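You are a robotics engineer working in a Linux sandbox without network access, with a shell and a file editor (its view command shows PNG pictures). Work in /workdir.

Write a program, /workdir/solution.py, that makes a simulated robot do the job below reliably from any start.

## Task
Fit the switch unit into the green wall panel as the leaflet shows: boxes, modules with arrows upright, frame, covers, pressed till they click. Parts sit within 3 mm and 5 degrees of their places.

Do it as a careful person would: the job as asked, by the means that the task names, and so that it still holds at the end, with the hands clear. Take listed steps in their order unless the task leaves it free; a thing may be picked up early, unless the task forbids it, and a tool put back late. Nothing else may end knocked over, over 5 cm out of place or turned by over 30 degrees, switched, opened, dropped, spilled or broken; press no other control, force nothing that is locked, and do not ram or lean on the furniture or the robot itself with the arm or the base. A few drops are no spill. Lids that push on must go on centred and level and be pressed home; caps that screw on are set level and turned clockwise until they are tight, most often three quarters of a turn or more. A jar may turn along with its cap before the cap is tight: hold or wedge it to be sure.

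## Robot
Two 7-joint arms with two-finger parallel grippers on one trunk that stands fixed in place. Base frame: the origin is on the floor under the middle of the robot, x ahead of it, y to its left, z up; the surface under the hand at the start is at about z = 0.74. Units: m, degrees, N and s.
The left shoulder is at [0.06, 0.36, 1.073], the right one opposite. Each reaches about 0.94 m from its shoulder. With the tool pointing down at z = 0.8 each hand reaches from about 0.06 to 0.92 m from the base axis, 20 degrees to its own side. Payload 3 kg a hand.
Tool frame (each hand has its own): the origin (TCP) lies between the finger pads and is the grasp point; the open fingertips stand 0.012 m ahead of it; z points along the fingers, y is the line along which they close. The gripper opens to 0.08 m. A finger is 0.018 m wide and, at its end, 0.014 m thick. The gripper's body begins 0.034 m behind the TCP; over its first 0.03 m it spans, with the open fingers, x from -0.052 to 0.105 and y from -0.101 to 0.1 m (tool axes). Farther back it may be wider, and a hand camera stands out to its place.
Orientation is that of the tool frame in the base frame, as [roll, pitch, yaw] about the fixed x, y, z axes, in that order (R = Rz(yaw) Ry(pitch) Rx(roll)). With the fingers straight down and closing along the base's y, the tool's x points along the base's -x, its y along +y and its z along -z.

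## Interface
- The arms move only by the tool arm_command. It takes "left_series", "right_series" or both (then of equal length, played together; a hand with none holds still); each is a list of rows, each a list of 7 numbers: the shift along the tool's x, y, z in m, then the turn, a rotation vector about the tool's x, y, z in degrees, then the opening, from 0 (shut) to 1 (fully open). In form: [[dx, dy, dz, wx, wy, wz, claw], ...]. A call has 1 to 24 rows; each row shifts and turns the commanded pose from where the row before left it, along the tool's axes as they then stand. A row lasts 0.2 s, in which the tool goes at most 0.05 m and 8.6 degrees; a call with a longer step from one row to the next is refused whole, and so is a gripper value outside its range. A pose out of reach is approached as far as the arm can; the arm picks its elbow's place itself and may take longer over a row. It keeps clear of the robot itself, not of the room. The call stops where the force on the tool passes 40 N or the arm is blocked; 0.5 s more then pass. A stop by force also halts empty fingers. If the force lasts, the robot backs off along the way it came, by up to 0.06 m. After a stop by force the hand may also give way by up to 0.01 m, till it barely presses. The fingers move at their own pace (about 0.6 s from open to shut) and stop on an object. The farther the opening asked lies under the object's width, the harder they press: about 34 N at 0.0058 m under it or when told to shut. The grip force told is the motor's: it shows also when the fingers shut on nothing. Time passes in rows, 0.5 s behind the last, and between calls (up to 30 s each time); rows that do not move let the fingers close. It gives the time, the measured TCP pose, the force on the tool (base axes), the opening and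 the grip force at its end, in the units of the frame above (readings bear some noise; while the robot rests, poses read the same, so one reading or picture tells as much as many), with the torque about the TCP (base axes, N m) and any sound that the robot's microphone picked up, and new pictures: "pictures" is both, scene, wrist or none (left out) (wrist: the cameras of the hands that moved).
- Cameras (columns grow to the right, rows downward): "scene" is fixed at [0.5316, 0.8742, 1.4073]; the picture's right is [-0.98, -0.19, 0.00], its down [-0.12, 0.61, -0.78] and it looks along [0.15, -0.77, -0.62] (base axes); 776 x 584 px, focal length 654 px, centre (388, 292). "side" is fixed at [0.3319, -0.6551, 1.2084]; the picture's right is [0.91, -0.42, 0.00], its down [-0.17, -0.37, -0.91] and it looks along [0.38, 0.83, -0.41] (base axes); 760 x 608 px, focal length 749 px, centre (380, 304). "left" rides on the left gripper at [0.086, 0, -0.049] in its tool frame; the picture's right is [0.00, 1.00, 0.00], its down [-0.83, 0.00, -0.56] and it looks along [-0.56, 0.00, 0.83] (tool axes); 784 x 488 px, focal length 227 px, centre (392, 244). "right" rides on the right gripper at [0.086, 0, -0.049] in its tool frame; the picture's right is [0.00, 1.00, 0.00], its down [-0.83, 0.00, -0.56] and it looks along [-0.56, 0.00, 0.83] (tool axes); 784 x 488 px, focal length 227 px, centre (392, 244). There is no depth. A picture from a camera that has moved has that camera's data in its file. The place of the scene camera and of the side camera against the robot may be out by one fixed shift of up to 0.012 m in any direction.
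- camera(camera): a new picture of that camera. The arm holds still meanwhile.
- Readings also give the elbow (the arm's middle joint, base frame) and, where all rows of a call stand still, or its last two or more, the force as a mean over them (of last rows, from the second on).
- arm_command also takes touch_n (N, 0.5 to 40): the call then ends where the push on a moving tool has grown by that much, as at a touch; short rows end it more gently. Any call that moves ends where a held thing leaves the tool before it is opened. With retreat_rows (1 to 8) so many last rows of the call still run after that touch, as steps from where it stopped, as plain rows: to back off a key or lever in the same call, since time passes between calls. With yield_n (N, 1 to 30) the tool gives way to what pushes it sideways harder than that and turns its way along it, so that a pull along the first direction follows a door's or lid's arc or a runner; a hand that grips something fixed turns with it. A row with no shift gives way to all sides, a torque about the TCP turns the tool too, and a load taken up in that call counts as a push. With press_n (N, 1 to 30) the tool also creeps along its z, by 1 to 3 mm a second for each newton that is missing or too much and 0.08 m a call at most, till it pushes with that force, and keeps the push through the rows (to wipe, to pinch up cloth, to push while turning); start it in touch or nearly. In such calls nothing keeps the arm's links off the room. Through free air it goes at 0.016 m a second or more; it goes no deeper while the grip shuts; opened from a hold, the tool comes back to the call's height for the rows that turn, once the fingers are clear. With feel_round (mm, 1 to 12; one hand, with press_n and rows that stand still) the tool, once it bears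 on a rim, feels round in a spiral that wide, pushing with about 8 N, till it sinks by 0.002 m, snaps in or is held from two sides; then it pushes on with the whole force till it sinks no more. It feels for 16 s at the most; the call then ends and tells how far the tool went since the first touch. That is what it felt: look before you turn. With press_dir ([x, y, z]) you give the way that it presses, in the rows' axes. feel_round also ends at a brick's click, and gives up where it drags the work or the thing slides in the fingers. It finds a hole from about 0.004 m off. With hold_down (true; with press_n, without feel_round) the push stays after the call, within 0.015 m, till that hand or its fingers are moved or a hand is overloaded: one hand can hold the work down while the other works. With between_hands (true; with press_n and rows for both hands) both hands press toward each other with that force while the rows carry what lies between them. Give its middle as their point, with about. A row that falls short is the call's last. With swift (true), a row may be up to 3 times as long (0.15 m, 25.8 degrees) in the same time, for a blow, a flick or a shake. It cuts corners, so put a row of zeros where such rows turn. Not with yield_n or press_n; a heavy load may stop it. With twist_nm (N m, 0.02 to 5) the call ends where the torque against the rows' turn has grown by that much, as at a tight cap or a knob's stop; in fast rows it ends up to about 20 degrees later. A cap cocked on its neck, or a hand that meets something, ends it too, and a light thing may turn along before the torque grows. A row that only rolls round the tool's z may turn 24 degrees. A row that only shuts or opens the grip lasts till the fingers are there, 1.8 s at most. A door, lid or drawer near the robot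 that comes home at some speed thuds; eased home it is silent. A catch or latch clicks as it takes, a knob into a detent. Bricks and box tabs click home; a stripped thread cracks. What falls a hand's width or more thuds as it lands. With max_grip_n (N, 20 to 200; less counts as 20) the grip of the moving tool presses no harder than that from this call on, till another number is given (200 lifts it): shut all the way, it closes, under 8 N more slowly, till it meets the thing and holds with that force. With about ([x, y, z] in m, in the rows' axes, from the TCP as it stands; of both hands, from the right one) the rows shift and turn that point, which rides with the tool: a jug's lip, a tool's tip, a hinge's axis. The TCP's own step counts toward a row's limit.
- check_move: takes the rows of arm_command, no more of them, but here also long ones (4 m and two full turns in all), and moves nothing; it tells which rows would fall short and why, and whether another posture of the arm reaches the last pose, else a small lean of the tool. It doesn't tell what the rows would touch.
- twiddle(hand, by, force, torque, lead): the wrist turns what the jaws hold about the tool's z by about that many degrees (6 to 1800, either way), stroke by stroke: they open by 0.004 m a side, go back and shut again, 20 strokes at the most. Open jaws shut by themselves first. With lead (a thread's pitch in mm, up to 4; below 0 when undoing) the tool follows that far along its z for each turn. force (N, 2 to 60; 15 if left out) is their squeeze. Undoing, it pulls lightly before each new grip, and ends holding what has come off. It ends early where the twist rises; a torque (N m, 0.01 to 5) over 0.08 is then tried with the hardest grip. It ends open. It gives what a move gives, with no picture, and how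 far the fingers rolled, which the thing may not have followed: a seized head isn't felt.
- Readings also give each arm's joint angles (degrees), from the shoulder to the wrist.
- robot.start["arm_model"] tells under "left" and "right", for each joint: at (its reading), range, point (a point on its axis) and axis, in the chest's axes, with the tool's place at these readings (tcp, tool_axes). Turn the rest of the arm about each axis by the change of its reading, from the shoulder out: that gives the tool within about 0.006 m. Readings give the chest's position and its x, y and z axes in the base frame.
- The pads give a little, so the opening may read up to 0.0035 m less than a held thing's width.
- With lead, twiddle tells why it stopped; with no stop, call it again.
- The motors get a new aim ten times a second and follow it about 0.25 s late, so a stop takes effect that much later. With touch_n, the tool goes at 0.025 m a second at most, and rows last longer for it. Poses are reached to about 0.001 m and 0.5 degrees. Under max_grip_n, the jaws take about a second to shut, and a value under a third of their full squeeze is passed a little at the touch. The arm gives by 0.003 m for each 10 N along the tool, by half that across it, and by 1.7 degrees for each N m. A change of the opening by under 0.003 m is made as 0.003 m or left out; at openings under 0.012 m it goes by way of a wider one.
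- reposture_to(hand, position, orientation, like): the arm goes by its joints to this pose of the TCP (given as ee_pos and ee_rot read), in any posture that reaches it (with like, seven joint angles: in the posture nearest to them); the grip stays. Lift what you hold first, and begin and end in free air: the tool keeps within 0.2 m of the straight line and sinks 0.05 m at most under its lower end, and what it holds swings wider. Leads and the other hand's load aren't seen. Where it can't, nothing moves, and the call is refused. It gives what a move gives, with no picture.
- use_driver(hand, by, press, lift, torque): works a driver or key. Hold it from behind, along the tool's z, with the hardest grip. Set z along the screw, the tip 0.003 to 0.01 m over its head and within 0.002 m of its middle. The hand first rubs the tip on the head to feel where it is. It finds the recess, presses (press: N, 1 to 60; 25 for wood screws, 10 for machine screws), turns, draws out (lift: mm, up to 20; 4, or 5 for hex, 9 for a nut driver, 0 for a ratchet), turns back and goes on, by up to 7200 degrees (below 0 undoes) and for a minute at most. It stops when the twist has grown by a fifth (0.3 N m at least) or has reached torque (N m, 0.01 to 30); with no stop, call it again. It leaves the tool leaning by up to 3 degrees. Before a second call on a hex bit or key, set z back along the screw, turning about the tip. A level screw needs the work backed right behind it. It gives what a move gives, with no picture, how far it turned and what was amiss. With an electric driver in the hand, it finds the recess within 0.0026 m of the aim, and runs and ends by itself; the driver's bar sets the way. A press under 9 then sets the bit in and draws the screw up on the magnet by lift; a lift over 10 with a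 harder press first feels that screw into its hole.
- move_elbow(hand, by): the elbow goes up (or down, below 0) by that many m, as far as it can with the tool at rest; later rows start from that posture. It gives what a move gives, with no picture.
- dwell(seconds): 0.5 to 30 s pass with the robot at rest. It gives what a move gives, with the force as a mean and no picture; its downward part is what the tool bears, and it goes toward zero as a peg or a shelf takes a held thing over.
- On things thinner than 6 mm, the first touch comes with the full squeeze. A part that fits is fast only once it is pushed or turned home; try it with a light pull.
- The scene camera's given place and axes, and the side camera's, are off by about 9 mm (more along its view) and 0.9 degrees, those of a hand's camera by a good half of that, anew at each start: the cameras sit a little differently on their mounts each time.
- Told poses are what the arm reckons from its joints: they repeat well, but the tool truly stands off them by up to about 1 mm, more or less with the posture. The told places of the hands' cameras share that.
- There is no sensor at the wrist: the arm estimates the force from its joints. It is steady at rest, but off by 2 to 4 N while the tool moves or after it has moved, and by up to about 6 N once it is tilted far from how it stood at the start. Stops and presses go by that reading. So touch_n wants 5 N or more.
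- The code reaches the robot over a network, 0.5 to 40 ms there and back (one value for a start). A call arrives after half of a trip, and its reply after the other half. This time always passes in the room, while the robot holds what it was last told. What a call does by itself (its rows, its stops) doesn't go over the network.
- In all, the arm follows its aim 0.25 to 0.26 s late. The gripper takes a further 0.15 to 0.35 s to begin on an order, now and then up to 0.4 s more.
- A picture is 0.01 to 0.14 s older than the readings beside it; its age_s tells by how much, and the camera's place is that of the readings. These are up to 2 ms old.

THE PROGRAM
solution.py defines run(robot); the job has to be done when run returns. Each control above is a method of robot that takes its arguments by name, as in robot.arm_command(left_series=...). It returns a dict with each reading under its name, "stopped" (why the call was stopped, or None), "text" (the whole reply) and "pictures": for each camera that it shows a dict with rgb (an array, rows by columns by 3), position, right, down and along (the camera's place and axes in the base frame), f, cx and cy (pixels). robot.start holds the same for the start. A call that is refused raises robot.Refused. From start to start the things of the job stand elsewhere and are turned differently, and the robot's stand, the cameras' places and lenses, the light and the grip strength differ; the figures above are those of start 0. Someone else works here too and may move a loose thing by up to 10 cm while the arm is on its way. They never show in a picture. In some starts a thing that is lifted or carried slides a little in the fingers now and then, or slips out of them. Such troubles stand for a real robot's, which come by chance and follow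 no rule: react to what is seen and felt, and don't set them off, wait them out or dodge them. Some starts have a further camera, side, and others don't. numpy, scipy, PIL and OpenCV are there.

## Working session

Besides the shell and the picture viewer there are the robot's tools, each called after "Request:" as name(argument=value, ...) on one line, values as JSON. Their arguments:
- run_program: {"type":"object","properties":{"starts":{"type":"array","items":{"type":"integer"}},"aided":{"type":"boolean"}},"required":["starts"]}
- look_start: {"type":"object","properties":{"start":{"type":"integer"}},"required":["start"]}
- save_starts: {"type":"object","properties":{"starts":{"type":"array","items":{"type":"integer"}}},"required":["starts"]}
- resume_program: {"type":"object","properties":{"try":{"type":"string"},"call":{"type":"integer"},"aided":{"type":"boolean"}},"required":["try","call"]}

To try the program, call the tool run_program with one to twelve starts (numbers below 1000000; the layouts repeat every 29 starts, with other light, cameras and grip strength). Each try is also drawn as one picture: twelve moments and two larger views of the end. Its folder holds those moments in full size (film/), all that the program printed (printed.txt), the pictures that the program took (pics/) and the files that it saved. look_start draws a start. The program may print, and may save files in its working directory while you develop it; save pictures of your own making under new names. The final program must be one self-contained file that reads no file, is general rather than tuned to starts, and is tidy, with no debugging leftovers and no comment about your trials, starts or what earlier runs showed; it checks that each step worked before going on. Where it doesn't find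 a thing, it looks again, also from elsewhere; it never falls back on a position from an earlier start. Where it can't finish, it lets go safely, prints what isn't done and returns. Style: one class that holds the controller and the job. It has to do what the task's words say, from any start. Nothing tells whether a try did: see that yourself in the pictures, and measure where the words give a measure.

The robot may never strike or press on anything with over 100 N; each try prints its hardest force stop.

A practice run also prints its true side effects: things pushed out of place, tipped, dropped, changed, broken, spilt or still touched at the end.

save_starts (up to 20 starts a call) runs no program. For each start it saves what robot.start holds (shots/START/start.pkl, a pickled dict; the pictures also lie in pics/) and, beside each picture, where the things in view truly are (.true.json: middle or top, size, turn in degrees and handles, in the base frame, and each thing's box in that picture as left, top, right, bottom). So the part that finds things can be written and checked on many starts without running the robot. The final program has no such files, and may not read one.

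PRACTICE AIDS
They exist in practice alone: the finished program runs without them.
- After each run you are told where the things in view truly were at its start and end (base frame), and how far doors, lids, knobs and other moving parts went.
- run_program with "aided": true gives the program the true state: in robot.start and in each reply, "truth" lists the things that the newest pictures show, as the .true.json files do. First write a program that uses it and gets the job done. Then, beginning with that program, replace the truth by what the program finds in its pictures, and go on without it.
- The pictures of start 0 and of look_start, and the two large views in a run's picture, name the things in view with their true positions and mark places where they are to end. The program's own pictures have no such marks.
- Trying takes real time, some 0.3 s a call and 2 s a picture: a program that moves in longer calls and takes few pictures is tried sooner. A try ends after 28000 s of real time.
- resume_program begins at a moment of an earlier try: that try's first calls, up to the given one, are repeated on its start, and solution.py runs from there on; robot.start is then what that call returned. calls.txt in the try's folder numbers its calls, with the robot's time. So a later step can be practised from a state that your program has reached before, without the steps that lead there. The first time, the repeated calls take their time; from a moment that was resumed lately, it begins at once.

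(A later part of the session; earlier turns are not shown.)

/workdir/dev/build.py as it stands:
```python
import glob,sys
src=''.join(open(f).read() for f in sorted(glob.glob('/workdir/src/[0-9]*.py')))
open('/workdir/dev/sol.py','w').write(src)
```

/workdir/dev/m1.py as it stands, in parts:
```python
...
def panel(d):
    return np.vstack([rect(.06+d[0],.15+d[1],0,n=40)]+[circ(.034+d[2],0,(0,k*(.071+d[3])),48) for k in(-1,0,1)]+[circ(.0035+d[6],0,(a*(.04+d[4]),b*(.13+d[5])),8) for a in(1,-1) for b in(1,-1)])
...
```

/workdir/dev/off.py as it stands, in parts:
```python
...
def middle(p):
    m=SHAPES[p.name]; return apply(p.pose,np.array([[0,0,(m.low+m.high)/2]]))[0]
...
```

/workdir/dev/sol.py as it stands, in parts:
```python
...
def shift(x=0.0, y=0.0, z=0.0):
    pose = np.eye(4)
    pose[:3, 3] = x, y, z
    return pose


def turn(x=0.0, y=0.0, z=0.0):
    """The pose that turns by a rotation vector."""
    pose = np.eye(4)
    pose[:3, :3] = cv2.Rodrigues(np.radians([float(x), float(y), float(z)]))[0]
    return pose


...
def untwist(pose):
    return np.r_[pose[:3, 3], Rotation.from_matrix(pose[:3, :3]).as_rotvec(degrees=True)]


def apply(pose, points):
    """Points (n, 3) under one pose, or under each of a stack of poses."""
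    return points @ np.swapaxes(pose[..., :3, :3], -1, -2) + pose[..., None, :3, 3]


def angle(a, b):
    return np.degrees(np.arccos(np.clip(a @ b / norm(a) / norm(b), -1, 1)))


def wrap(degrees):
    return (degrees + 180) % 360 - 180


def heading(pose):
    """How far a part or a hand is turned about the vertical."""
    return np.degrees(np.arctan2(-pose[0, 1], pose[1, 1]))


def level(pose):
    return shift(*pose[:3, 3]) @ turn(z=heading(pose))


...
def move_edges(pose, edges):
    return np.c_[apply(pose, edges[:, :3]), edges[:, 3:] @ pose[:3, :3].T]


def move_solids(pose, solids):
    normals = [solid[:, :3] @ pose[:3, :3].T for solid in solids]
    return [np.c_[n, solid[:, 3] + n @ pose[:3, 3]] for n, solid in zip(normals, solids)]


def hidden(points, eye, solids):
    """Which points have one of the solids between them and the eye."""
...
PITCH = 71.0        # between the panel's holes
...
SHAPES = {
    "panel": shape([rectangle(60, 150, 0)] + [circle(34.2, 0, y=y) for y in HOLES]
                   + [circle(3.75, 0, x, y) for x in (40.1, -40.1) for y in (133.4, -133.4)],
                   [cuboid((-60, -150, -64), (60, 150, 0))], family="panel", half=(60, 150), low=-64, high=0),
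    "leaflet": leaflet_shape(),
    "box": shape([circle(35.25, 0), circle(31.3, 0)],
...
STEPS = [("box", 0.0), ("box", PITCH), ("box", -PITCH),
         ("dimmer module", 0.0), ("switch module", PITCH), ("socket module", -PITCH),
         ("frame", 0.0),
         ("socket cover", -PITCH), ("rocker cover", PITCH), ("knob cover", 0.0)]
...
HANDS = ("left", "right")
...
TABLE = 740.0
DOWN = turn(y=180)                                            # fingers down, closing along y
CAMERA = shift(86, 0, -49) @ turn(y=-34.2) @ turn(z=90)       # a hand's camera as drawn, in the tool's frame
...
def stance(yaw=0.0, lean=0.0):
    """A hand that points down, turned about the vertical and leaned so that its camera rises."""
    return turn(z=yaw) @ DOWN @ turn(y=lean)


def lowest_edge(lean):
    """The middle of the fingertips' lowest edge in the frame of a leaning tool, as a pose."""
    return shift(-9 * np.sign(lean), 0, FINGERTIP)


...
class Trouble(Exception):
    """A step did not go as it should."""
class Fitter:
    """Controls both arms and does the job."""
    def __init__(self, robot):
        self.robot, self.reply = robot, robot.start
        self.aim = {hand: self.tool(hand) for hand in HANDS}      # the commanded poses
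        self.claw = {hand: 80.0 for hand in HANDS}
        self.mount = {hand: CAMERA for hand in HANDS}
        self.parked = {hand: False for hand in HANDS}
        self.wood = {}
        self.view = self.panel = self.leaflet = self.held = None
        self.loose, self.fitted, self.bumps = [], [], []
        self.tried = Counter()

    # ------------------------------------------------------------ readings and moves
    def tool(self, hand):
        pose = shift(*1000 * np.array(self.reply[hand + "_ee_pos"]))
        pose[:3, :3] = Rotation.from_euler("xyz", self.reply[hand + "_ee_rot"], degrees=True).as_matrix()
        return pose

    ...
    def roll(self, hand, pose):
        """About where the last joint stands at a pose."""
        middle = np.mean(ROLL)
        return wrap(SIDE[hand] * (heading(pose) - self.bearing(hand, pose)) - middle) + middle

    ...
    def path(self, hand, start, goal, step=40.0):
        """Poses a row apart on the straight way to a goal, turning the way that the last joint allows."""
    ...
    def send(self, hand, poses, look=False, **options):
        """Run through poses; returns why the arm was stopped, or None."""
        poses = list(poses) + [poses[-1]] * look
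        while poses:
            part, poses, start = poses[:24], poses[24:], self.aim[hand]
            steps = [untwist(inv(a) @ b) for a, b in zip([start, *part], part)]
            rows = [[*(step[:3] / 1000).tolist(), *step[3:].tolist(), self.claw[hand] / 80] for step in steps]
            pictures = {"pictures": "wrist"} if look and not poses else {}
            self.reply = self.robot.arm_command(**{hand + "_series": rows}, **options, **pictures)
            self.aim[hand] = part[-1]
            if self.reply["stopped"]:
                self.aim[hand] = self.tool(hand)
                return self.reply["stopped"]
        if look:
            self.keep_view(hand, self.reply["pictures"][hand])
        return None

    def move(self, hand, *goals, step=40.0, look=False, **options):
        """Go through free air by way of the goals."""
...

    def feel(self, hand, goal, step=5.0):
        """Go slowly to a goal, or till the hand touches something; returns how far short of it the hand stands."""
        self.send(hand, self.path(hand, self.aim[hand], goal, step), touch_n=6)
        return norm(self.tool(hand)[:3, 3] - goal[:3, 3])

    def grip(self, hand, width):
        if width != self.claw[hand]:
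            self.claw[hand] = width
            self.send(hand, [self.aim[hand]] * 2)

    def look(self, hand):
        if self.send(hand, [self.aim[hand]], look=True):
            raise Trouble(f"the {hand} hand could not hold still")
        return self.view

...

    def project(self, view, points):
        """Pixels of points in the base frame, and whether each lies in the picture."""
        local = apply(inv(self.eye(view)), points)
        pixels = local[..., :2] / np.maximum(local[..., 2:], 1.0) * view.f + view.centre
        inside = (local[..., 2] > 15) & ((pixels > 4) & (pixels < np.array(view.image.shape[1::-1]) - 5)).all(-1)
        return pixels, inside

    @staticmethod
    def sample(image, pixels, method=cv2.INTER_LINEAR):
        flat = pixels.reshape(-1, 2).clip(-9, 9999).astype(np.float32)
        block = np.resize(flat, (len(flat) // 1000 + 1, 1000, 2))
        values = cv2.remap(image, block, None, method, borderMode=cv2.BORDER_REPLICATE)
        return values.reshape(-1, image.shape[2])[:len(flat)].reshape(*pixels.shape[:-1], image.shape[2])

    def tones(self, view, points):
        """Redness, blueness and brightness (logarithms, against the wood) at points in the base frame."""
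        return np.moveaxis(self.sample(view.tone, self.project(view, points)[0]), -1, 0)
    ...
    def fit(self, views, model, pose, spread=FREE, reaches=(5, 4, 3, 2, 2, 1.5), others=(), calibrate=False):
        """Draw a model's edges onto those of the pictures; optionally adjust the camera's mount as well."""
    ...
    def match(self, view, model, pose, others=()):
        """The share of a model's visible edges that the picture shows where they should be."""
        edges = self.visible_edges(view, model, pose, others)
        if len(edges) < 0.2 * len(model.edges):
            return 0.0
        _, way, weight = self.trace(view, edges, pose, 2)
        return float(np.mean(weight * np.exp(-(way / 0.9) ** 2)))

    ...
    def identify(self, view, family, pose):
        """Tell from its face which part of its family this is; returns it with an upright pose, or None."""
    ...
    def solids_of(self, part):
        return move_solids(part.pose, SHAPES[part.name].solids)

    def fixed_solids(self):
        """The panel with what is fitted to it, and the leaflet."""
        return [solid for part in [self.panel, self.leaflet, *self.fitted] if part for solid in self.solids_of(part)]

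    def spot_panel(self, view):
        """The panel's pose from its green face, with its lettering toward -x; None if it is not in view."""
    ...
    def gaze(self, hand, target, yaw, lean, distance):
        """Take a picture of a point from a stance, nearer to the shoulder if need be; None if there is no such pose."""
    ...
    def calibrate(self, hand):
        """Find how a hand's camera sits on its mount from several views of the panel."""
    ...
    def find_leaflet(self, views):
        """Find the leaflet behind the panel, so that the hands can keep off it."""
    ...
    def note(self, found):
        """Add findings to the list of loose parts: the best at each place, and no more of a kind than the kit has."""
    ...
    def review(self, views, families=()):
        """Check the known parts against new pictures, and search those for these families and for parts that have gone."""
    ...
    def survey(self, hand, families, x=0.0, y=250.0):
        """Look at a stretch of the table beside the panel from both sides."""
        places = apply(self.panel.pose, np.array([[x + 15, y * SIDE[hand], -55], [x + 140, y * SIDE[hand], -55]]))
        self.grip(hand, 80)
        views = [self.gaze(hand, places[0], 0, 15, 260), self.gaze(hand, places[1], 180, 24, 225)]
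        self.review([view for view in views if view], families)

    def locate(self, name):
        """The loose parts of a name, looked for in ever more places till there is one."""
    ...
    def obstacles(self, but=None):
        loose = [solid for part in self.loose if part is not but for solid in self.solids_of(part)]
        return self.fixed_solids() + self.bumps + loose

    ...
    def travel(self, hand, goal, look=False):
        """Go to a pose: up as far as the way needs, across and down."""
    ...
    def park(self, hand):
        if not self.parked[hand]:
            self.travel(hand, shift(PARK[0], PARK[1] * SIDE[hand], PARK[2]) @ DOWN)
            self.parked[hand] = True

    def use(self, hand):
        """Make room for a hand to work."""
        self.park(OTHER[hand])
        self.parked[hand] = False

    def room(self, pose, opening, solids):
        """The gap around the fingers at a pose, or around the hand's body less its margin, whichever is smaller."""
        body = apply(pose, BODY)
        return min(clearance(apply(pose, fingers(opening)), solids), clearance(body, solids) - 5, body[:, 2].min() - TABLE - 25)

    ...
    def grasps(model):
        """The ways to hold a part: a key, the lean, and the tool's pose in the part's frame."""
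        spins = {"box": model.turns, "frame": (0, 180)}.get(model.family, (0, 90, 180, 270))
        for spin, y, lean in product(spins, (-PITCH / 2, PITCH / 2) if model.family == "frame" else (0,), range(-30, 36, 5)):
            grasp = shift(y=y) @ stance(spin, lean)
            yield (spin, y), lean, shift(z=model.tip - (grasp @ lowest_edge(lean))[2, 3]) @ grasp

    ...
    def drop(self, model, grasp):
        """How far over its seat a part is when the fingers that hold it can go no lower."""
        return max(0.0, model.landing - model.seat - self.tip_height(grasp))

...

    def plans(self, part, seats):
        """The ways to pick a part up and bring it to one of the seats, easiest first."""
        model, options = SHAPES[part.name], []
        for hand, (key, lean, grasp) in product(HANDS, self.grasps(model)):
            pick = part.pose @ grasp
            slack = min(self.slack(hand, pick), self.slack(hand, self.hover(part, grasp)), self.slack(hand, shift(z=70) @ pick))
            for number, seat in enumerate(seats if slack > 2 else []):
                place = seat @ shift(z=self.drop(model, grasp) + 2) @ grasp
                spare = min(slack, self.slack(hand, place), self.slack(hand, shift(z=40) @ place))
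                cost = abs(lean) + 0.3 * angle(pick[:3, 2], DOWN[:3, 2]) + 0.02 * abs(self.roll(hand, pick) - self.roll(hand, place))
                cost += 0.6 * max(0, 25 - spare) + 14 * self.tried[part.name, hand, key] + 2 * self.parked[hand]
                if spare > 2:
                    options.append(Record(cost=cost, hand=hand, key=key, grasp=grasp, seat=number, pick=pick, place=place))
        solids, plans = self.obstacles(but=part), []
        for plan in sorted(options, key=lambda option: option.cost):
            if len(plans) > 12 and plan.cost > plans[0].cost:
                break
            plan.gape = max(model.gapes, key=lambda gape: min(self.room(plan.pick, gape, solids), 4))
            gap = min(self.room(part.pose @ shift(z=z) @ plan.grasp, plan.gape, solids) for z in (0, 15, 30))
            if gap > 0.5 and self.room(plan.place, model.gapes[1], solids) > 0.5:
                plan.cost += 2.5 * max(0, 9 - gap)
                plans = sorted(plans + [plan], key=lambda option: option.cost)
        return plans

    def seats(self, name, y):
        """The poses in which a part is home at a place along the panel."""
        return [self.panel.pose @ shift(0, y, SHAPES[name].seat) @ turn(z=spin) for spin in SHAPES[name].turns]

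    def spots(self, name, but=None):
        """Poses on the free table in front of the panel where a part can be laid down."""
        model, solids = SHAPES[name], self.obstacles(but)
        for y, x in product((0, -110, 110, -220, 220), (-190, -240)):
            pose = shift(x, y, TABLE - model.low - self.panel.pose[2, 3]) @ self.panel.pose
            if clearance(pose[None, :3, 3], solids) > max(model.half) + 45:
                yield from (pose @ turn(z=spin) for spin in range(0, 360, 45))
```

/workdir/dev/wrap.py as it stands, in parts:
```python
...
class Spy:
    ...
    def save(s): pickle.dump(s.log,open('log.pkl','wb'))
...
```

```bash
cd /workdir && grep -h -o "heard[^]]*" runs/00[5-8]*/printed.txt | sort | uniq -c | head; python3 - <<'EOF'
p='src/5_plan.py'; s=open(p).read()
a=s.index('    @staticmethod\n    def hover('); b=s.index('    def seats(')
s=s[:a]+'''    def plans(self, part, seats):
        """The ways to pick a part up and bring it to one of the seats, easiest first.

        A tilted part may be taken a little askew, since the closing jaws turn it square.
        """
        model, options = SHAPES[part.name], []
        skews = (0, 7, -7) if angle(part.pose[:3, 2], UP) > 8 else (0,)
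        for hand, (key, lean, grasp), skew in product(HANDS, self.grasps(model), skews):
            take = shift(z=0.2 * abs(skew)) @ grasp @ turn(x=skew)
            hover = shift(z=model.high - model.tip + 22) @ take
            pick = part.pose @ take
            slack = min(self.slack(hand, pose) for pose in (pick, part.pose @ hover, shift(z=70) @ pick))
            for number, seat in enumerate(seats if slack > 2 else []):
                place = seat @ shift(z=self.drop(model, grasp) + 2) @ grasp
                spare = min(slack, self.slack(hand, place), self.slack(hand, shift(z=40) @ place))
                cost = abs(lean) + 4 * abs(skew) + 0.3 * angle(-pick[:3, 2], UP) + 0.6 * max(0, 25 - spare)
                cost += 0.02 * abs(self.roll(hand, pick) - self.roll(hand, place)) + 2 * self.parked[hand]
                if spare > 2:
                    options.append(Record(cost=cost + 14 * self.tried[part.name, hand, key], part=part, hand=hand, key=key,
                                          grasp=grasp, take=take, hover=hover, seat=number, place=place))
        solids, plans = self.obstacles(but=part), []
        for plan in sorted(options, key=lambda option: option.cost):
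            if plans and plan.cost > plans[0].cost:
                break
            gap = self.approach(plan, solids)
            if gap > 0.5 and self.room(plan.place, model.gapes[1], solids) > 0.5:
                plan.cost += 2.5 * max(0, 9 - gap)
                plans = sorted(plans + [plan], key=lambda option: option.cost)
        return plans

    def approach(self, plan, solids):
        """Choose how wide the fingers come down on a part; returns the gap that this leaves to other things."""
        poses = [plan.part.pose @ shift(z=z) @ plan.take for z in (0, 15, 30)]
        rooms = {gape: min(self.room(pose, gape, solids) for pose in poses) for gape in SHAPES[plan.part.name].gapes}
        plan.gape = max(rooms, key=lambda gape: min(rooms[gape], 4))
        return rooms[plan.gape]

'''+s[b:]
open(p,'w').write(s)
p='src/1_head.py'; s=open(p).read()
s=s.replace("DOWN = turn(y=180)  ","UP = np.array([0.0, 0.0, 1.0])\nDOWN = turn(y=180)  ")
open(p,'w').write(s)
p='src/2_motion.py'; s=open(p).read()
s=s.replace('''        self.tried = Counter()
''','''        self.tried, self.hand, self.clicked = Counter(), "left", False
''')
s=s.replace('''            self.aim[hand] = part[-1]
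''','''            self.aim[hand] = part[-1]
            heard = self.reply["text"].partition("heard")[2].split("\\n")[0]
            self.clicked |= "snap" in heard or "click" in heard
''')
a=s.index('    def feel(')
s=s[:a]+'''    def toward(self, hand, goal):
        """The command that brings the tool from where it reads to a goal close by."""
        return self.aim[hand] @ inv(self.tool(hand)) @ goal

    def feel(self, hand, goal):
        """Go slowly to a goal, or till the hand touches something; returns how far from the goal it ends."""
        self.send(hand, self.path(hand, self.aim[hand], self.toward(hand, goal), 5), touch_n=6)
        return norm(self.tool(hand)[:3, 3] - goal[:3, 3])

    def push(self, hand, limit):
        """Press down by small steps till something clicks or the force reaches the limit."""
        for _ in range(24):
            force = self.force(hand)[2]
            if self.clicked or force > limit or self.send(hand, [shift(z=-np.clip((limit - force) / 6, 1, 2.5)) @ self.aim[hand]]):
                return

    def rise(self, hand, height, look=False):
        self.move(hand, shift(z=self.tool(hand)[2, 3] - self.aim[hand][2, 3] + height) @ self.aim[hand], step=15, look=look)

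'''+s[s.index('    def grip('):]
open(p,'w').write(s)
p='src/5_plan.py'; s=open(p).read()
s=s.replace('''        self.parked[hand] = False
''','''        self.hand, self.parked[hand] = hand, False
''')
open(p,'w').write(s)
EOF
cat > src/6_job.py <<'EOF'

    # ------------------------------------------------------------ measuring at the panel

    def unit(self):
        """The panel and what is fitted to it as one model, with the edges that show from above."""
        parts = [(inv(self.panel.pose) @ part.pose, SHAPES[part.name]) for part in [self.panel, *self.fitted]]
        solids = [solid for pose, model in parts for solid in move_solids(pose, model.solids)]
        edges = np.vstack([move_edges(pose, model.edges) for pose, model in parts])
        return Record(edges=edges[~hidden(edges[:, :3], 1e5 * UP, solids)], solids=solids)

    def track_panel(self, view, others=()):
        """Measure the panel anew, for it stands loose; the fitted parts go with it."""
        model, pose, spread = self.unit(), level(self.panel.pose), (5, 5, 2, 0.5, 0.5, 3)
        pose = self.fit([view], model, pose, spread, (7, 5, 4, 3, 2, 1.5), others)
        if self.match(view, model, pose, others) < 0.5:
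            pose = self.spot_panel(view)
            pose = pose if pose is None else self.fit([view], model, level(pose), spread, others=others)
            if pose is None or self.match(view, model, pose, others) < 0.45:
                raise Trouble("the panel is not where it was")
        for part in self.fitted:
            part.pose = pose @ inv(self.panel.pose) @ part.pose
        self.panel.pose = pose

    def track_held(self, view):
        """Measure how the held part sits in the fingers, where it may have slid."""
        part, model = self.held, SHAPES[self.held.name]
        if not self.holding():
            raise Trouble(f"the {part.name} has slipped out of the fingers")
        best = (0.0, None)
        for x, z, pitch in sorted(product((0, 5, -5), (0, 5, 10, -5), (0, 10, -10)), key=norm):
            guess = view.tool @ shift(x, 0, z) @ turn(y=pitch) @ inv(part.grasp)
            pose = self.fit([view], model, guess, (3, 3, 3, 2, 2, 2), (12, 9, 6, 4, 3, 2, 2))
            best = max(best, (self.match(view, model, pose), pose), key=lambda item: item[0])
            if best[0] > 0.65:
                break
        if best[0] < 0.4:
            raise Trouble(f"the {part.name} sits oddly in the fingers")
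        part.pose, part.grasp = best[1], inv(best[1]) @ view.tool

    def holding(self):
        return bool(self.held) and abs(self.opening(self.hand) + 1 - SHAPES[self.held.name].width) < 4

    def in_seat(self, view, name, y):
        """The part as a picture shows it in its seat, perhaps still proud; None if it is not there."""
        model, others = SHAPES[name], self.fixed_solids()
        self.track_panel(view, move_solids(self.seats(name, y)[0], model.solids))
        best = (0.45, None)
        for seat, z in product(self.seats(name, y)[:1], (0, 1.5, 4, 8, 14)):
            pose = self.fit([view], model, seat @ shift(z=z), (2, 2, 2, 2, 2, 2), others=others)
            best = max(best, (self.match(view, model, pose, others) - 0.005 * z, pose), key=lambda item: item[0])
        if best[1] is None:
            return None
        part = Record(name=name, pose=best[1], offset=untwist(inv(self.seats(name, y)[0]) @ best[1]))
        centred = norm(part.offset[:2]) < 2.2 and norm(part.offset[3:]) < 4
        return part if centred and part.offset[2] < min(model.entry - 3, 20) else None

    # ------------------------------------------------------------ handling parts

    def choose(self, name, y):
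        """The easiest plan for one of the loose parts of a name; if none reaches the seat, one to a free spot."""
        parts = self.locate(name)
        plans = [plan for part in parts for plan in self.plans(part, self.seats(name, y))]
        for plan in plans:
            plan.spot = None
        if not plans:
            spots = [spot for spot in self.spots(name) if self.plans(Record(name=name, pose=spot), self.seats(name, y))]
            plans = [plan for part in parts for plan in self.plans(part, spots)]
            for plan in plans:
                plan.spot = spots[plan.seat]
        if not plans:
            parts[0].score, self.bumps = 0.0, []
            raise Trouble(f"there is no way to take the {name}")
        return min(plans, key=lambda plan: plan.cost)

    def confirm(self, part):
        """Measure a part from close by; returns whether it lies about as it was known."""
        view, model, known = self.view, SHAPES[part.name], part.pose
        pose = self.fit([view], model, known, (8, 8, 4, 5, 5, 8), (14, 10, 7, 5, 3, 2))
        seen = self.identify(view, model.family, pose)
        if seen and seen.score > 0.5:
            part.name, part.pose, part.score = seen.name, seen.pose, seen.score + 0.2
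            turned = min(model.turns, key=lambda spin: norm(untwist(inv(known) @ seen.pose @ turn(z=spin))[3:]))
            change = untwist(inv(known) @ seen.pose @ turn(z=turned))
            if SHAPES[seen.name] is model and norm(change[:3]) < 12 and norm(change[3:]) < 10:
                part.pose = seen.pose @ turn(z=turned)
                self.review([view])
                return True
            self.note([])
        else:
            part.score = 0.0
            self.review([view], [model.family])
        return False

    def fetch(self, name, y):
        """Pick a part up; returns the plan that it was taken by."""
        for _ in range(5):
            plan = self.choose(name, y)
            hand, part = plan.hand, plan.part
            self.use(hand)
            self.grip(hand, plan.gape)
            self.travel(hand, part.pose @ plan.hover, look=True)
            if self.confirm(part) and self.approach(plan, self.obstacles(but=part)) > 0:
                break
        else:
            raise Trouble(f"the {name} was not where it seemed to be")
        self.tried[name, hand, plan.key] += 1
        self.grip(hand, plan.gape)
        self.move(hand, self.toward(hand, part.pose @ shift(z=-16) @ plan.hover), step=8)
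        if self.feel(hand, part.pose @ plan.take) > 3.5:
            raise Trouble(f"the fingers met something beside the {name}")
        self.grip(hand, 0)
        self.held = Record(name=name, grasp=plan.grasp)
        self.loose = [other for other in self.loose if other is not part]
        if not self.holding():
            raise Trouble(f"the fingers missed the {name}")
        self.tried[name, hand, plan.key] -= 1
        self.rise(hand, 20)
        return plan

    def align(self, y, number, height):
        """Bring the held part exactly over its seat, by pictures that show both."""
        hand, part = self.hand, self.held
        for _ in range(4):
            self.track_held(self.view)
            self.track_panel(self.view, self.solids_of(part))
            goal = self.seats(part.name, y)[number] @ shift(z=height)
            miss = untwist(inv(goal) @ part.pose)
            if self.slack(hand, goal @ part.grasp) < -2 or norm(miss[:2]) > 25:
                raise Trouble(f"the {part.name} can't be brought over its seat as it is held")
            exact = norm(miss[:2]) < 0.8 and abs(miss[2]) < 3 and norm(miss[3:]) < 0.8
            self.move(hand, self.toward(hand, goal @ part.grasp), step=4, look=not exact)
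            if exact:
                return

    def insert(self, plan, y):
        """Carry the held part to its seat and lower it in as far as the fingers allow."""
        hand, part, model = self.hand, self.held, SHAPES[self.held.name]
        for attempt in range(4):
            above = self.seats(part.name, y)[plan.seat] @ shift(z=model.entry + 16) @ part.grasp
            if attempt:
                self.move(hand, above, step=10, look=True)
            else:
                self.travel(hand, above, look=True)
            self.align(y, plan.seat, model.entry + 4)
            seat = self.seats(part.name, y)[plan.seat]
            if model.family == "module":
                if self.feel(hand, seat @ shift(z=5) @ part.grasp) > 2:
                    continue
                self.look(hand)
                self.align(y, plan.seat, 5)
                seat = self.seats(part.name, y)[plan.seat]
            if self.feel(hand, seat @ shift(z=self.drop(model, part.grasp) - 1.5) @ part.grasp) < 4 or self.clicked:
                return
        raise Trouble(f"the {part.name} does not go into its seat")

    def release(self, hand):
        """Let go and take a picture from above."""
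        model, self.held = SHAPES[self.held.name], None
        self.grip(hand, model.gapes[1])
        self.rise(hand, 45, look=True)

    def lay_down(self, spot):
        hand, part = self.hand, self.held
        self.travel(hand, spot @ shift(z=45) @ part.grasp)
        self.feel(hand, spot @ shift(z=-6) @ part.grasp)
        self.release(hand)
        self.note([Record(name=part.name, pose=spot, score=0.6)])

    def press(self, part, limit, y=0.0):
        """Press on a part with the fingertips: astride a box's or a frame's opening, else on its middle."""
        hand, model = self.hand, SHAPES[part.name]
        opening, top = {"box": (58, 0), "frame": (0, 0), "module": (0, 12)}.get(model.family, (0, model.high))
        yaw = 90 * round(wrap(heading(self.aim[hand]) - heading(part.pose)) / 90)
        for spin, lean in sorted(product((0, 90, -90, 180), range(-30, 36, 5)), key=lambda way: abs(way[0]) / 12 + abs(way[1])):
            pose = stance(heading(part.pose) + yaw + spin, lean)
            pose[:3, 3] = apply(part.pose, np.array([[0, y, top]]))[0] - (pose @ lowest_edge(lean))[:3, 3]
            if self.slack(hand, pose) > 8 and self.room(shift(z=4) @ pose, opening, self.obstacles()) > 0:
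                break
        else:
            raise Trouble(f"the {part.name} is out of reach")
        self.grip(hand, opening)
        self.move(hand, shift(z=25) @ pose, shift(z=6) @ pose, step=15)
        self.feel(hand, shift(z=-12 - max(part.offset[2], 0)) @ pose)
        self.push(hand, limit)
        self.rise(hand, 45, look=True)
EOF
cat > src/7_run.py <<'EOF'

    # ------------------------------------------------------------ the job

    def bring(self, name, y):
        """Put a part into its seat; a module is pressed home from the hold."""
        plan = self.fetch(name, y)
        if plan.spot is not None:
            self.lay_down(plan.spot)
            plan = self.fetch(name, y)
        if plan.spot is not None:
            raise Trouble(f"the {name} can't be brought to its seat")
        self.clicked = False
        self.insert(plan, y)
        if SHAPES[name].family == "module":
            self.push(self.hand, PRESS)
            self.rise(self.hand, 0)
        self.release(self.hand)

    def finish(self, name, y):
        """Press the part in the newest picture till it clicks; the frame has no catch and only has to lie flat."""
        for attempt in range(4):
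            part = self.in_seat(self.view, name, y)
            if part is None:
                raise Trouble(f"the {name} is not in its seat")
            flat = part.offset[2] < 1.2 and norm(part.offset[3:5]) < 1.0
            if (flat if name == "frame" else self.clicked and part.offset[2] < 2.5) or attempt == 3:
                break
            if name == "frame":
                self.press(part, 12, PITCH / 2 * np.sign(part.offset[3]))
            else:
                self.clicked = False
                self.press(part, PRESS + attempt)
        if attempt == 3 and not (self.clicked and flat):
            if part.offset[2] > 2.5:
                raise Trouble(f"the {name} stands proud")
            print(f"Not confirmed: the {name} is in its seat, but it did not click or lie flat.")
        part.pose = self.seats(name, y)[0] @ shift(*part.offset[:2]) @ turn(z=part.offset[5])
        self.fitted.append(part)
        self.note([])

    def recover(self):
        """Get the hand free after a trouble: lay down what it holds, or else let go, and rise."""
        hand = self.hand
        if self.holding():
            try:
                self.rise(hand, 30)
                spots = [spot for spot in self.spots(self.held.name) if self.slack(hand, spot @ self.held.grasp) > 10]
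                if spots:
                    return self.lay_down(min(spots[:8], key=lambda spot: abs(self.roll(hand, spot @ self.held.grasp))))
            except Trouble:
                pass
            self.feel(hand, shift(z=TABLE - self.tool(hand)[2, 3]) @ self.tool(hand))
        self.held = None
        self.grip(hand, min(80, max(self.opening(hand) + 8, self.claw[hand])))
        self.rise(hand, 50)

    def fit_part(self, name, y):
        for attempt in range(7):
            try:
                if attempt:
                    self.recover()
                    self.grip(self.hand, 80)
                    self.gaze(self.hand, self.seats(name, y)[0][:3, 3], 0, 15, 190)
                    seated = self.in_seat(self.view, name, y)
                    self.review([self.view], [] if seated else [SHAPES[name].family])
                if not (attempt and seated):
                    self.bring(name, y)
                return self.finish(name, y)
            except Trouble as trouble:
                print(f"Trying again: {trouble}.")
        raise Trouble(f"the {name} could not be fitted")

    def work(self):
        try:
            for hand in HANDS[::-1]:
                self.find_leaflet(self.calibrate(hand))
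                self.survey(hand, ["box", "module", "cover", "frame"])
            for name, y in STEPS:
                self.fit_part(name, y)
        except (Trouble, self.robot.Refused) as trouble:
            left = ", ".join(name for name, _ in STEPS[len(self.fitted):])
            print(f"Stopped: {trouble}. Not fitted: {left}.")
            self.recover()
        self.park(self.hand)


def run(robot):
    Fitter(robot).work()
EOF
echo 'PRESS = 33.0                # N: the hardest push on a part that has to click' >> src/1_head.py
cat > dev/trace.py <<'EOF'
"""dev only: prints what the fitter does"""
import numpy as np, functools, time
from sol import *
from wrap import Spy
np.set_printoptions(precision=2,suppress=True,linewidth=200)
def short(a): return ' '.join('%.2f'%x for x in a)
def instrument(F,spy,verbose=True):
    def hook(name,after):
        f=getattr(F,name)
        def g(*a,**k):
            old=spy.tag; spy.tag=name if name in('calibrate','survey','fetch','insert','release','press','lay_down') else old
            try: r=f(*a,**k)
            finally: spy.tag=old
            after(r,*a); return r
        setattr(F,name,g)
    P=lambda *a: print('[%d %.0fs]'%(spy.n,F.reply['time']),*a)
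    hook('calibrate',lambda r,h:P('cal',h,short(untwist(inv(CAMERA)@F.mount[h])),'| panel',short(untwist(F.panel.pose)),len(r)))
    hook('find_leaflet',lambda r,v:P('leaflet',F.leaflet and (short(untwist(F.leaflet.pose)),round(F.leaflet.score,2))))
    hook('survey',lambda r,*a:P('survey',a,[f'{p.name} {p.score:.2f} {p.pose[0,3]:.0f},{p.pose[1,3]:.0f},{p.pose[2,3]:.0f} y{heading(p.pose):.0f} t{angle(p.pose[:3,2],UP):.0f}' for p in F.loose]))
    hook('choose',lambda r,n,y:P('PLAN',n,y,r.hand,r.key,'lean %.0f cost %.0f'%(angle(-r.grasp[:3,2],UP),r.cost),'gape',r.gape,'spot' if r.spot is not None else ''))
    hook('confirm',lambda r,p:P(' confirm',r,p.name,'%.2f'%p.score,short(p.pose[:3,3]),'yaw %.1f tilt %.1f'%(heading(p.pose),angle(p.pose[:3,2],UP))))
    hook('fetch',lambda r,*a:P(' fetched op',F.opening(F.hand)))
    def held(r,v):
        F._m=F.match(v,SHAPES[F.held.name],F.held.pose)
    hook('track_held',held)
    def tp(r,v,o=()):
        if F.held:
            d=untwist(inv(F.panel.pose)@F.held.pose); P('   held m%.2f'%F._m,'in tool',short(untwist(inv(F.held.grasp))[:3]),'| on panel',short(d),'| panel m%.2f'%F.match(v,F.unit(),F.panel.pose,o),short(untwist(F.panel.pose)))
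    hook('track_panel',tp)
    hook('feel',lambda r,h,g:P('   feel miss %.1f'%r,short(F.tool(h)[:3,3]-g[:3,3]),'F',F.force(h)))
    hook('push',lambda r,h,l:P('   push',F.clicked,'F',F.force(h),'z %.1f'%F.tool(h)[2,3]))
    hook('in_seat',lambda r,v,n,y:P('  seat',n,r and (short(r.offset),round(F.match(v,SHAPES[n],r.pose,F.fixed_solids()),2))))
    for n in ('insert','release','press','lay_down'): hook(n,lambda r,*a:None)
def run(robot):
    import io,contextlib,sys
    spy=Spy(robot); F=Fitter(spy); spy.fitter=F; instrument(F,spy)
    out=open('trace.txt','w',buffering=1)
    try:
        with contextlib.redirect_stdout(out): F.work()
    finally:
        spy.save()
        for l in open('trace.txt'):
            if not l.startswith(('[','  ')): print(l,end='')
EOF
mv dev/trace.py dev/tracer.py
cat > solution.py <<'EOF'
import sys; sys.path.insert(0,'/workdir/dev')
from tracer import run
EOF
cd dev && python3 build.py && python3 -c "import sol" && wc -l sol.py
```

```text
      9 heard: snap'
1171 sol.py
```

Request:
run_program(starts=[2], aided=true)

```text
start 2: the program ran to its end; ended at 619 s after 383 calls; force stops 0; side effects: none; picture: runs/010_start2/film.png
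truly, at the start (base frame, m): grey triple frame middle [0.75, 0.0, 0.764], turned -90.0 degrees; orange cavity box middle [0.575, 0.217, 0.775], turned -90.0 degrees; orange cavity box middle [0.575, 0.32, 0.775], turned -90.0 degrees; orange cavity box middle [0.68, 0.217, 0.775], turned -90.0 degrees; black switch module middle [0.478, -0.218, 0.76], turned -30.0 degrees; rocker cover middle [0.772, 0.322, 0.761], turned -116.0 degrees; blue dimmer module middle [0.769, -0.233, 0.772], turned 165.0 degrees; knob cover middle [0.718, -0.322, 0.764], turned -180.0 degrees; red socket module middle [0.575, -0.217, 0.772], turned -90.0 degrees; socket cover middle [0.765, 0.17, 0.761], turned -90.0 degrees; green wall panel middle [0.6, 0.0, 0.784], turned -90.0 degrees; switch kit board middle [0.66, 0.0, 0.75], turned -90.0 degrees
truly, at the end (base frame, m): grey triple frame middle [0.6, 0.0, 0.824], turned -90.0 degrees; orange cavity box middle [0.601, -0.071, 0.794], turned -117.0 degrees; orange cavity box middle [0.601, 0.071, 0.794], turned -124.0 degrees; orange cavity box middle [0.601, 0.0, 0.794], turned -115.0 degrees; black switch module middle [0.601, 0.071, 0.811], turned -90.0 degrees; rocker cover middle [0.413, -0.003, 0.749], turned -134.0 degrees; blue dimmer module middle [0.601, 0.0, 0.811], turned -90.0 degrees; knob cover middle [0.409, -0.001, 0.767], turned 46.0 degrees; red socket module middle [0.601, -0.071, 0.811], turned -90.0 degrees; socket cover middle [0.601, -0.071, 0.831], turned -90.0 degrees
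Trying again: the right hand was stopped: stopped in row 1 (right hand): the held thing left the tool; the commanded pose is now the measured one.
Trying again: the panel is not where it was.
Not confirmed: the rocker cover is in its seat, but it did not click or lie flat.
Trying again: the panel is not where it was.
Trying again: the knob cover is not in its seat.
Trying again: the panel is not where it was.
Trying again: the panel is not where it was.
Not confirmed: the knob cover is in its seat, but it did not click or lie flat.
```

```bash
cd /workdir && cut -c1-210 runs/010_start2/trace.txt | head -120
```

```text
[7 17s] cal right -1.47 -1.05 13.63 0.20 -0.23 0.82 | panel 599.43 -0.33 815.18 0.00 0.00 -0.47 5
[7 17s] leaflet ('969.14 -12.46 739.30 0.19 0.14 -1.30', np.float64(0.71))
[10 31s] survey ('right', ['box', 'module', 'cover', 'frame']) ['frame 0.91 752,1,768 y-1 t0', 'switch module 0.82 477,-217,766 y59 t0', 'knob cover 0.77 717,-322,763 y-0 t1', 'dimmer module 0.75 769,-233,779 y
[18 69s] cal left 1.51 4.60 0.32 0.26 0.44 -0.19 | panel 600.12 0.06 817.14 0.00 0.00 0.26 5
[18 69s] leaflet ('969.14 -12.46 739.30 0.19 0.14 -1.30', np.float64(0.71))
[21 82s] survey ('left', ['box', 'module', 'cover', 'frame']) ['box 0.96 575,320,799 y5 t0', 'box 0.93 575,217,799 y-2 t1', 'frame 0.91 752,1,768 y-1 t0', 'box 0.86 680,217,799 y-5 t0', 'switch module 0.82 477,
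[21 82s] PLAN box 0.0 left (270, 0) lean 0 cost 0 gape 80 
[22 102s]  confirm True box 1.11 680.24 216.94 799.21 yaw -5.0 tilt 0.3
[24 105s]    feel miss 0.4 0.21 -0.00 0.39 F [ 0.6 -0.2  0. ]
[26 108s]  fetched op 66.69999999999999
[27 110s]    held m0.78 in tool -0.38 0.04 -11.10 | on panel 0.40 -0.25 63.93 0.14 0.10 -29.85 | panel m0.88 600.01 0.10 816.78 0.06 -0.05 0.25
[28 112s]    held m0.79 in tool -0.37 0.05 -11.00 | on panel -0.35 -0.22 51.53 0.37 0.08 -29.85 | panel m0.85 600.13 0.33 816.77 0.02 -0.00 0.25
[30 114s]    feel miss 0.4 0.05 0.04 0.44 F [ 0.  -0.7 -0.9]
[32 117s]   seat box ('-0.38 -0.37 0.37 -0.12 0.13 0.00', 0.96)
      call 35 t 121.4 | stopped in row 3 (left hand): the force on the tool changed by as much as was asked; the commanded pose now li []
[35 121s]    feel miss 12.6 0.72 -0.55 12.59 F [0.5 1.7 2. ]
      call 39 t 124.3 |  ['heard: snap']
[39 124s]    push True F [-3.4  5.1 19.6] z 829.6
[40 126s]   seat box ('-0.06 -0.27 -0.82 -0.08 -0.05 0.00', 0.93)
[40 126s] PLAN box 71.0 left (30, 0) lean 0 cost 0 gape 80 
[42 132s]  confirm True box 1.10 575.14 319.97 799.13 yaw 5.0 tilt 0.2
[44 135s]    feel miss 0.6 -0.37 0.31 -0.33 F [-0.6  1.3 -1.3]
[46 137s]  fetched op 65.9
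[47 140s]    held m0.72 in tool 0.06 0.05 -7.36 | on panel 0.35 70.83 59.53 0.38 -0.01 -29.85 | panel m0.80 600.34 0.02 817.06 -0.18 0.03 0.25
[48 142s]    held m0.75 in tool 0.04 0.04 -7.31 | on panel 0.60 71.35 51.72 -0.25 0.55 -29.80 | panel m0.77 600.37 -0.03 816.74 -0.21 -0.04 0.20
      call 50 t 144.6 | stopped in row 7 (left hand): the force on the tool changed by as much as was asked; the commanded pose now li []
[50 145s]    feel miss 1.3 -0.30 0.36 1.16 F [-0.7 -0.7 -1.2]
[52 147s]   seat box ('0.14 0.12 0.63 0.04 -0.20 -0.00', 0.96)
      call 55 t 151.1 | stopped in row 3 (left hand): the force on the tool changed by as much as was asked; the commanded pose now li []
[55 151s]    feel miss 13.0 0.62 -0.73 12.98 F [-0.2 -0.1  0.4]
      call 59 t 154.0 |  ['heard: snap']
[59 154s]    push True F [-5.4  2.7 19.2] z 829.8
[60 156s]   seat box ('0.17 -0.22 -0.68 0.08 -0.17 0.00', 0.97)
[60 156s] PLAN box -71.0 left (270, 0) lean 0 cost 0 gape 80 
[62 161s]  confirm True box 1.08 575.02 216.98 799.23 yaw -2.5 tilt 0.5
[64 163s]    feel miss 0.7 -0.23 0.52 -0.33 F [-0.1  0.7 -0.5]
[66 166s]  fetched op 66.9
[67 169s]    held m0.79 in tool -0.16 0.04 -11.70 | on panel -0.46 -71.72 63.98 0.95 -0.46 -29.96 | panel m0.85 600.09 0.42 816.55 -0.14 0.06 0.27
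[68 171s]    held m0.83 in tool -0.13 0.06 -11.74 | on panel 0.74 -71.12 51.71 -0.04 0.20 -29.93 | panel m0.83 599.72 0.59 816.48 -0.03 0.08 0.33
[70 173s]    feel miss 0.7 -0.36 -0.39 0.45 F [-0.2 -0.3  0.4]
[72 176s]   seat box ('-0.44 -0.49 0.58 0.29 -0.17 0.00', 0.97)
      call 75 t 180.4 | stopped in row 3 (left hand): the force on the tool changed by as much as was asked; the commanded pose now li []
[75 180s]    feel miss 12.7 0.25 -0.00 12.72 F [0.6 0.2 1. ]
      call 79 t 183.3 |  ['heard: snap']
[79 183s]    push True F [-3.1  3.1 17.1] z 829.8
[80 185s]   seat box ('-0.05 -0.66 -0.85 0.40 -0.12 -0.00', 0.96)
[80 185s] PLAN dimmer module 0.0 right (90, 0) lean 0 cost 4 gape 62 
[83 194s]  confirm True dimmer module 1.00 769.18 -233.46 778.45 yaw -105.5 tilt 1.1
      call 85 t 196.3 | stopped in row 4 (right hand): the force on the tool changed by as much as was asked; the commanded pose now l []
[85 196s]    feel miss 0.8 -0.10 0.38 0.65 F [0.2 1.1 0.4]
[87 199s]  fetched op 41.4
[88 203s]    held m0.82 in tool -0.48 -0.35 17.65 | on panel -0.01 -0.97 44.23 0.64 0.12 0.78 | panel m0.82 599.89 0.78 814.61 -0.62 0.19 -0.51
[89 205s]    held m0.70 in tool 1.14 0.07 16.72 | on panel -0.61 -0.91 34.16 -1.38 0.96 0.33 | panel m0.87 599.86 0.33 815.43 0.03 0.30 -0.44
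[90 206s]    held m0.72 in tool 0.52 -0.10 17.07 | on panel 0.40 0.84 33.56 0.30 -0.38 0.06 | panel m0.87 599.49 0.25 815.67 0.04 0.36 -0.41
[91 207s]    held m0.70 in tool 1.17 0.08 16.71 | on panel -0.38 -1.38 34.45 -0.26 0.71 0.36 | panel m0.87 599.63 0.55 815.44 0.10 0.27 -0.41
[93 209s]    feel miss 0.6 0.53 -0.25 -0.15 F [0.  0.7 1.4]
[94 210s]    held m0.79 in tool -0.23 -0.34 17.48 | on panel 0.65 1.15 7.27 0.61 -0.68 -0.83 | panel m0.80 599.86 0.47 815.35 0.03 0.30 -0.36
[95 211s]    held m0.79 in tool -0.29 -0.38 17.51 | on panel -0.08 0.62 8.23 0.27 -0.10 -0.38 | panel m0.80 599.72 0.21 815.56 -0.01 0.26 -0.40
[97 213s]    feel miss 1.8 -0.08 0.24 1.83 F [-2.1  0.   6. ]
      call 101 t 215.8 |  ['heard: snap']
[101 216s]    push True F [-6.  -2.6 22.2] z 835.0
[104 220s]   seat dimmer module ('-0.02 0.07 -0.79 -0.19 -0.17 0.21', 0.84)
[104 220s] PLAN switch module 71.0 right (0, 0) lean 0 cost 2 gape 62 
[106 224s]  confirm True switch module 1.00 477.84 -217.71 767.23 yaw 59.2 tilt 0.3
[108 226s]    feel miss 0.8 0.29 0.20 0.67 F [-0.6  1.3  0.2]
[110 229s]  fetched op 41.300000000000004
[111 232s]    held m0.73 in tool 0.00 -0.38 13.37 | on panel 0.99 72.12 46.71 -0.07 0.34 0.01 | panel m0.76 599.07 -0.24 814.64 0.38 -0.02 -0.43
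[112 234s]    held m0.74 in tool -0.11 -0.38 13.30 | on panel 0.33 71.19 33.55 -0.12 -0.37 -0.10 | panel m0.74 598.97 -0.32 814.93 0.34 -0.01 -0.40
[114 236s]    feel miss 0.8 0.24 -0.34 0.65 F [-0.1  0.9 -0.5]
[115 237s]    held m0.72 in tool -0.03 -0.34 13.38 | on panel -0.27 71.26 8.08 0.40 0.60 0.48 | panel m0.72 599.44 -0.79 814.97 0.46 -0.06 -0.33
[116 238s]    held m0.74 in tool -0.10 -0.35 13.41 | on panel -0.10 71.24 7.98 0.04 -0.06 -0.04 | panel m0.70 599.42 -0.79 814.97 0.43 -0.04 -0.37
      call 118 t 239.9 | stopped in row 2 (right hand): the force on the tool changed by as much as was asked; the commanded pose now l []
[118 240s]    feel miss 1.9 0.18 0.18 1.89 F [-0.8  2.1  0.2]
      call 123 t 243.6 |  ['heard: snap']
[123 244s]    push True F [-4.2 -1.  20.6] z 831.2
[126 248s]   seat switch module ('0.66 0.25 -1.07 -0.39 0.10 -0.46', 0.9)
[126 248s] PLAN socket module -71.0 right (90, 0) lean 0 cost 0 gape 62 
[128 252s]  confirm True socket module 0.91 574.76 -216.26 779.23 yaw -0.4 tilt 0.4
[130 255s]    feel miss 0.6 -0.05 0.29 0.57 F [-1.5  2.   3. ]
[132 258s]  fetched op 41.4
[133 260s]    held m0.77 in tool -0.02 -0.30 13.61 | on panel 0.54 -71.44 43.32 -0.49 0.41 0.43 | panel m0.72 599.78 0.02 815.65 -0.01 0.14 -0.34
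[134 261s]    held m0.75 in tool 0.20 -0.40 13.48 | on panel -0.01 -71.84 34.62 -0.03 -0.25 -0.24 | panel m0.72 599.80 0.07 815.84 0.03 0.08 -0.33
[135 262s]    held m0.75 in tool 0.20 -0.46 13.49 | on panel -0.14 -70.92 34.49 -0.06 -0.33 -0.42 | panel m0.73 599.72 0.04 815.56 0.03 0.04 -0.35
[137 265s]    feel miss 0.4 0.11 0.19 -0.31 F [-1.   0.7 -0.8]
[138 266s]    held m0.79 in tool -0.12 -0.37 13.62 | on panel -0.13 -70.32 7.15 0.26 -0.20 0.09 | panel m0.73 599.90 0.06 815.55 0.01 0.20 -0.34
      call 140 t 267.6 | stopped in row 2 (right hand): the force on the tool changed by as much as was asked; the commanded pose now l []
[140 268s]    feel miss 2.0 0.25 0.72 1.85 F [-0.3  0.7 -0.6]
      call 143 t 269.8 |  ['heard: snap']
[143 270s]    push True F [-4.9 -2.  15.1] z 831.4
[146 273s]   seat socket module ('0.09 0.65 -1.02 -0.13 0.05 -0.12', 0.83)
[146 273s] PLAN frame 0.0 right (180, -35.5) lean 0 cost 0 gape 26 
[148 278s]  confirm True frame 1.09 749.99 0.46 768.04 yaw -0.4 tilt 0.1
[150 280s]    feel miss 0.1 -0.04 -0.07 0.10 F [-0.7  1.1  0.9]
[152 282s]  fetched op 14.7
      call 153 t 283.0 | stopped in row 1 (right hand): the held thing left the tool; the commanded pose is now the measured one []
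Trying again: the right hand was stopped: stopped in row 1 (right hand): the held thing left the tool; the commanded pose is now the measured one.
[158 294s]   seat frame None
[158 294s] PLAN frame 0.0 right (180, -35.5) lean 0 cost 0 gape 26 
[161 307s]  confirm True frame 1.13 751.41 -2.29 767.87 yaw -1.5 tilt 0.2
[163 309s]    feel miss 0.6 0.21 0.36 -0.38 F [-0.8  1.3  1.8]
[165 311s]  fetched op 13.4
[166 313s]    held m0.89 in tool -0.42 -35.98 5.77 | on panel -0.97 0.43 39.65 -0.35 0.02 -0.31 | panel m0.62 599.52 -0.56 815.29 -0.01 -0.14 -0.38
[167 315s]    held m0.90 in tool -0.42 -35.96 5.77 | on panel -0.40 -0.43 27.60 0.41 -0.38 0.11 | panel m0.67 599.65 0.07 815.40 -0.17 -0.16 -0.32
      call 169 t 316.9 | stopped in row 2 (right hand): the force on the tool changed by as much as was asked; the commanded pose now l []
[169 317s]    feel miss 1.7 0.62 -0.05 1.57 F [-0.7  1.4  0.7]
[171 320s]   seat frame ('0.68 -0.73 -0.13 -0.07 -0.07 0.08', 0.85)
[171 320s] PLAN socket cover -71.0 left (180, 0) lean 0 cost 3 gape 70 
[175 332s]  confirm True socket cover 1.00 765.53 170.02 765.06 yaw 0.4 tilt 0.5
[177 335s]    feel miss 0.8 0.45 0.28 0.64 F [ 0.1  1.1 -1.7]
[179 338s]  fetched op 54.199999999999996
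[180 341s]    held m0.77 in tool -0.43 -0.02 2.76 | on panel -2.20 -70.41 42.66 -0.14 0.66 -0.46 | panel m0.66 599.83 -0.52 816.75 0.05 -0.06 0.22
[181 342s]    held m0.80 in tool -0.37 -0.02 2.74 | on panel 0.52 -70.78 32.22 0.21 -0.04 -0.16 | panel m0.64 600.00 -0.55 816.82 0.07 -0.35 0.35
      call 183 t 344.3 | stopped in row 3 (left hand): the force on the tool changed by as much as was asked; the commanded pose now li []
[183 344s]    feel miss 4.4 -0.16 -0.00 4.43 F [ 0.3 -0.9 -1.5]
[184 345s]    held m0.74 in tool -0.45 -0.00 2.84 | on panel -0.15 -71.42 44.11 -0.32 -0.39 0.13 | panel m0.67 599.81 -0.38 816.65 0.01 -0.01 0.27
[185 347s]    held m0.78 in tool -0.32 0.03 2.72 | on panel 0.25 -70.88 32.61 0.08 0.40 0.06 | panel m0.61 599.89 -0.62 817.11 0.04 -0.17 0.27
      call 187 t 349.3 | stopped in row 3 (left hand): the force on the tool changed by as much as was asked; the commanded pose now li []
[187 349s]    feel miss 4.4 -0.57 0.31 4.39 F [-0.2 -0.8 -2.2]
[188 350s]    held m0.71 in tool 0.00 0.11 2.54 | on panel 0.66 -72.23 45.03 -0.44 0.08 -0.15 | panel m0.64 599.96 -0.32 816.84 0.09 -0.15 0.16
[189 352s]    held m0.79 in tool -0.36 0.00 2.82 | on panel -0.27 -70.40 31.59 -0.26 0.14 0.08 | panel m0.56 600.10 -0.13 816.93 0.12 -0.56 0.20
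```

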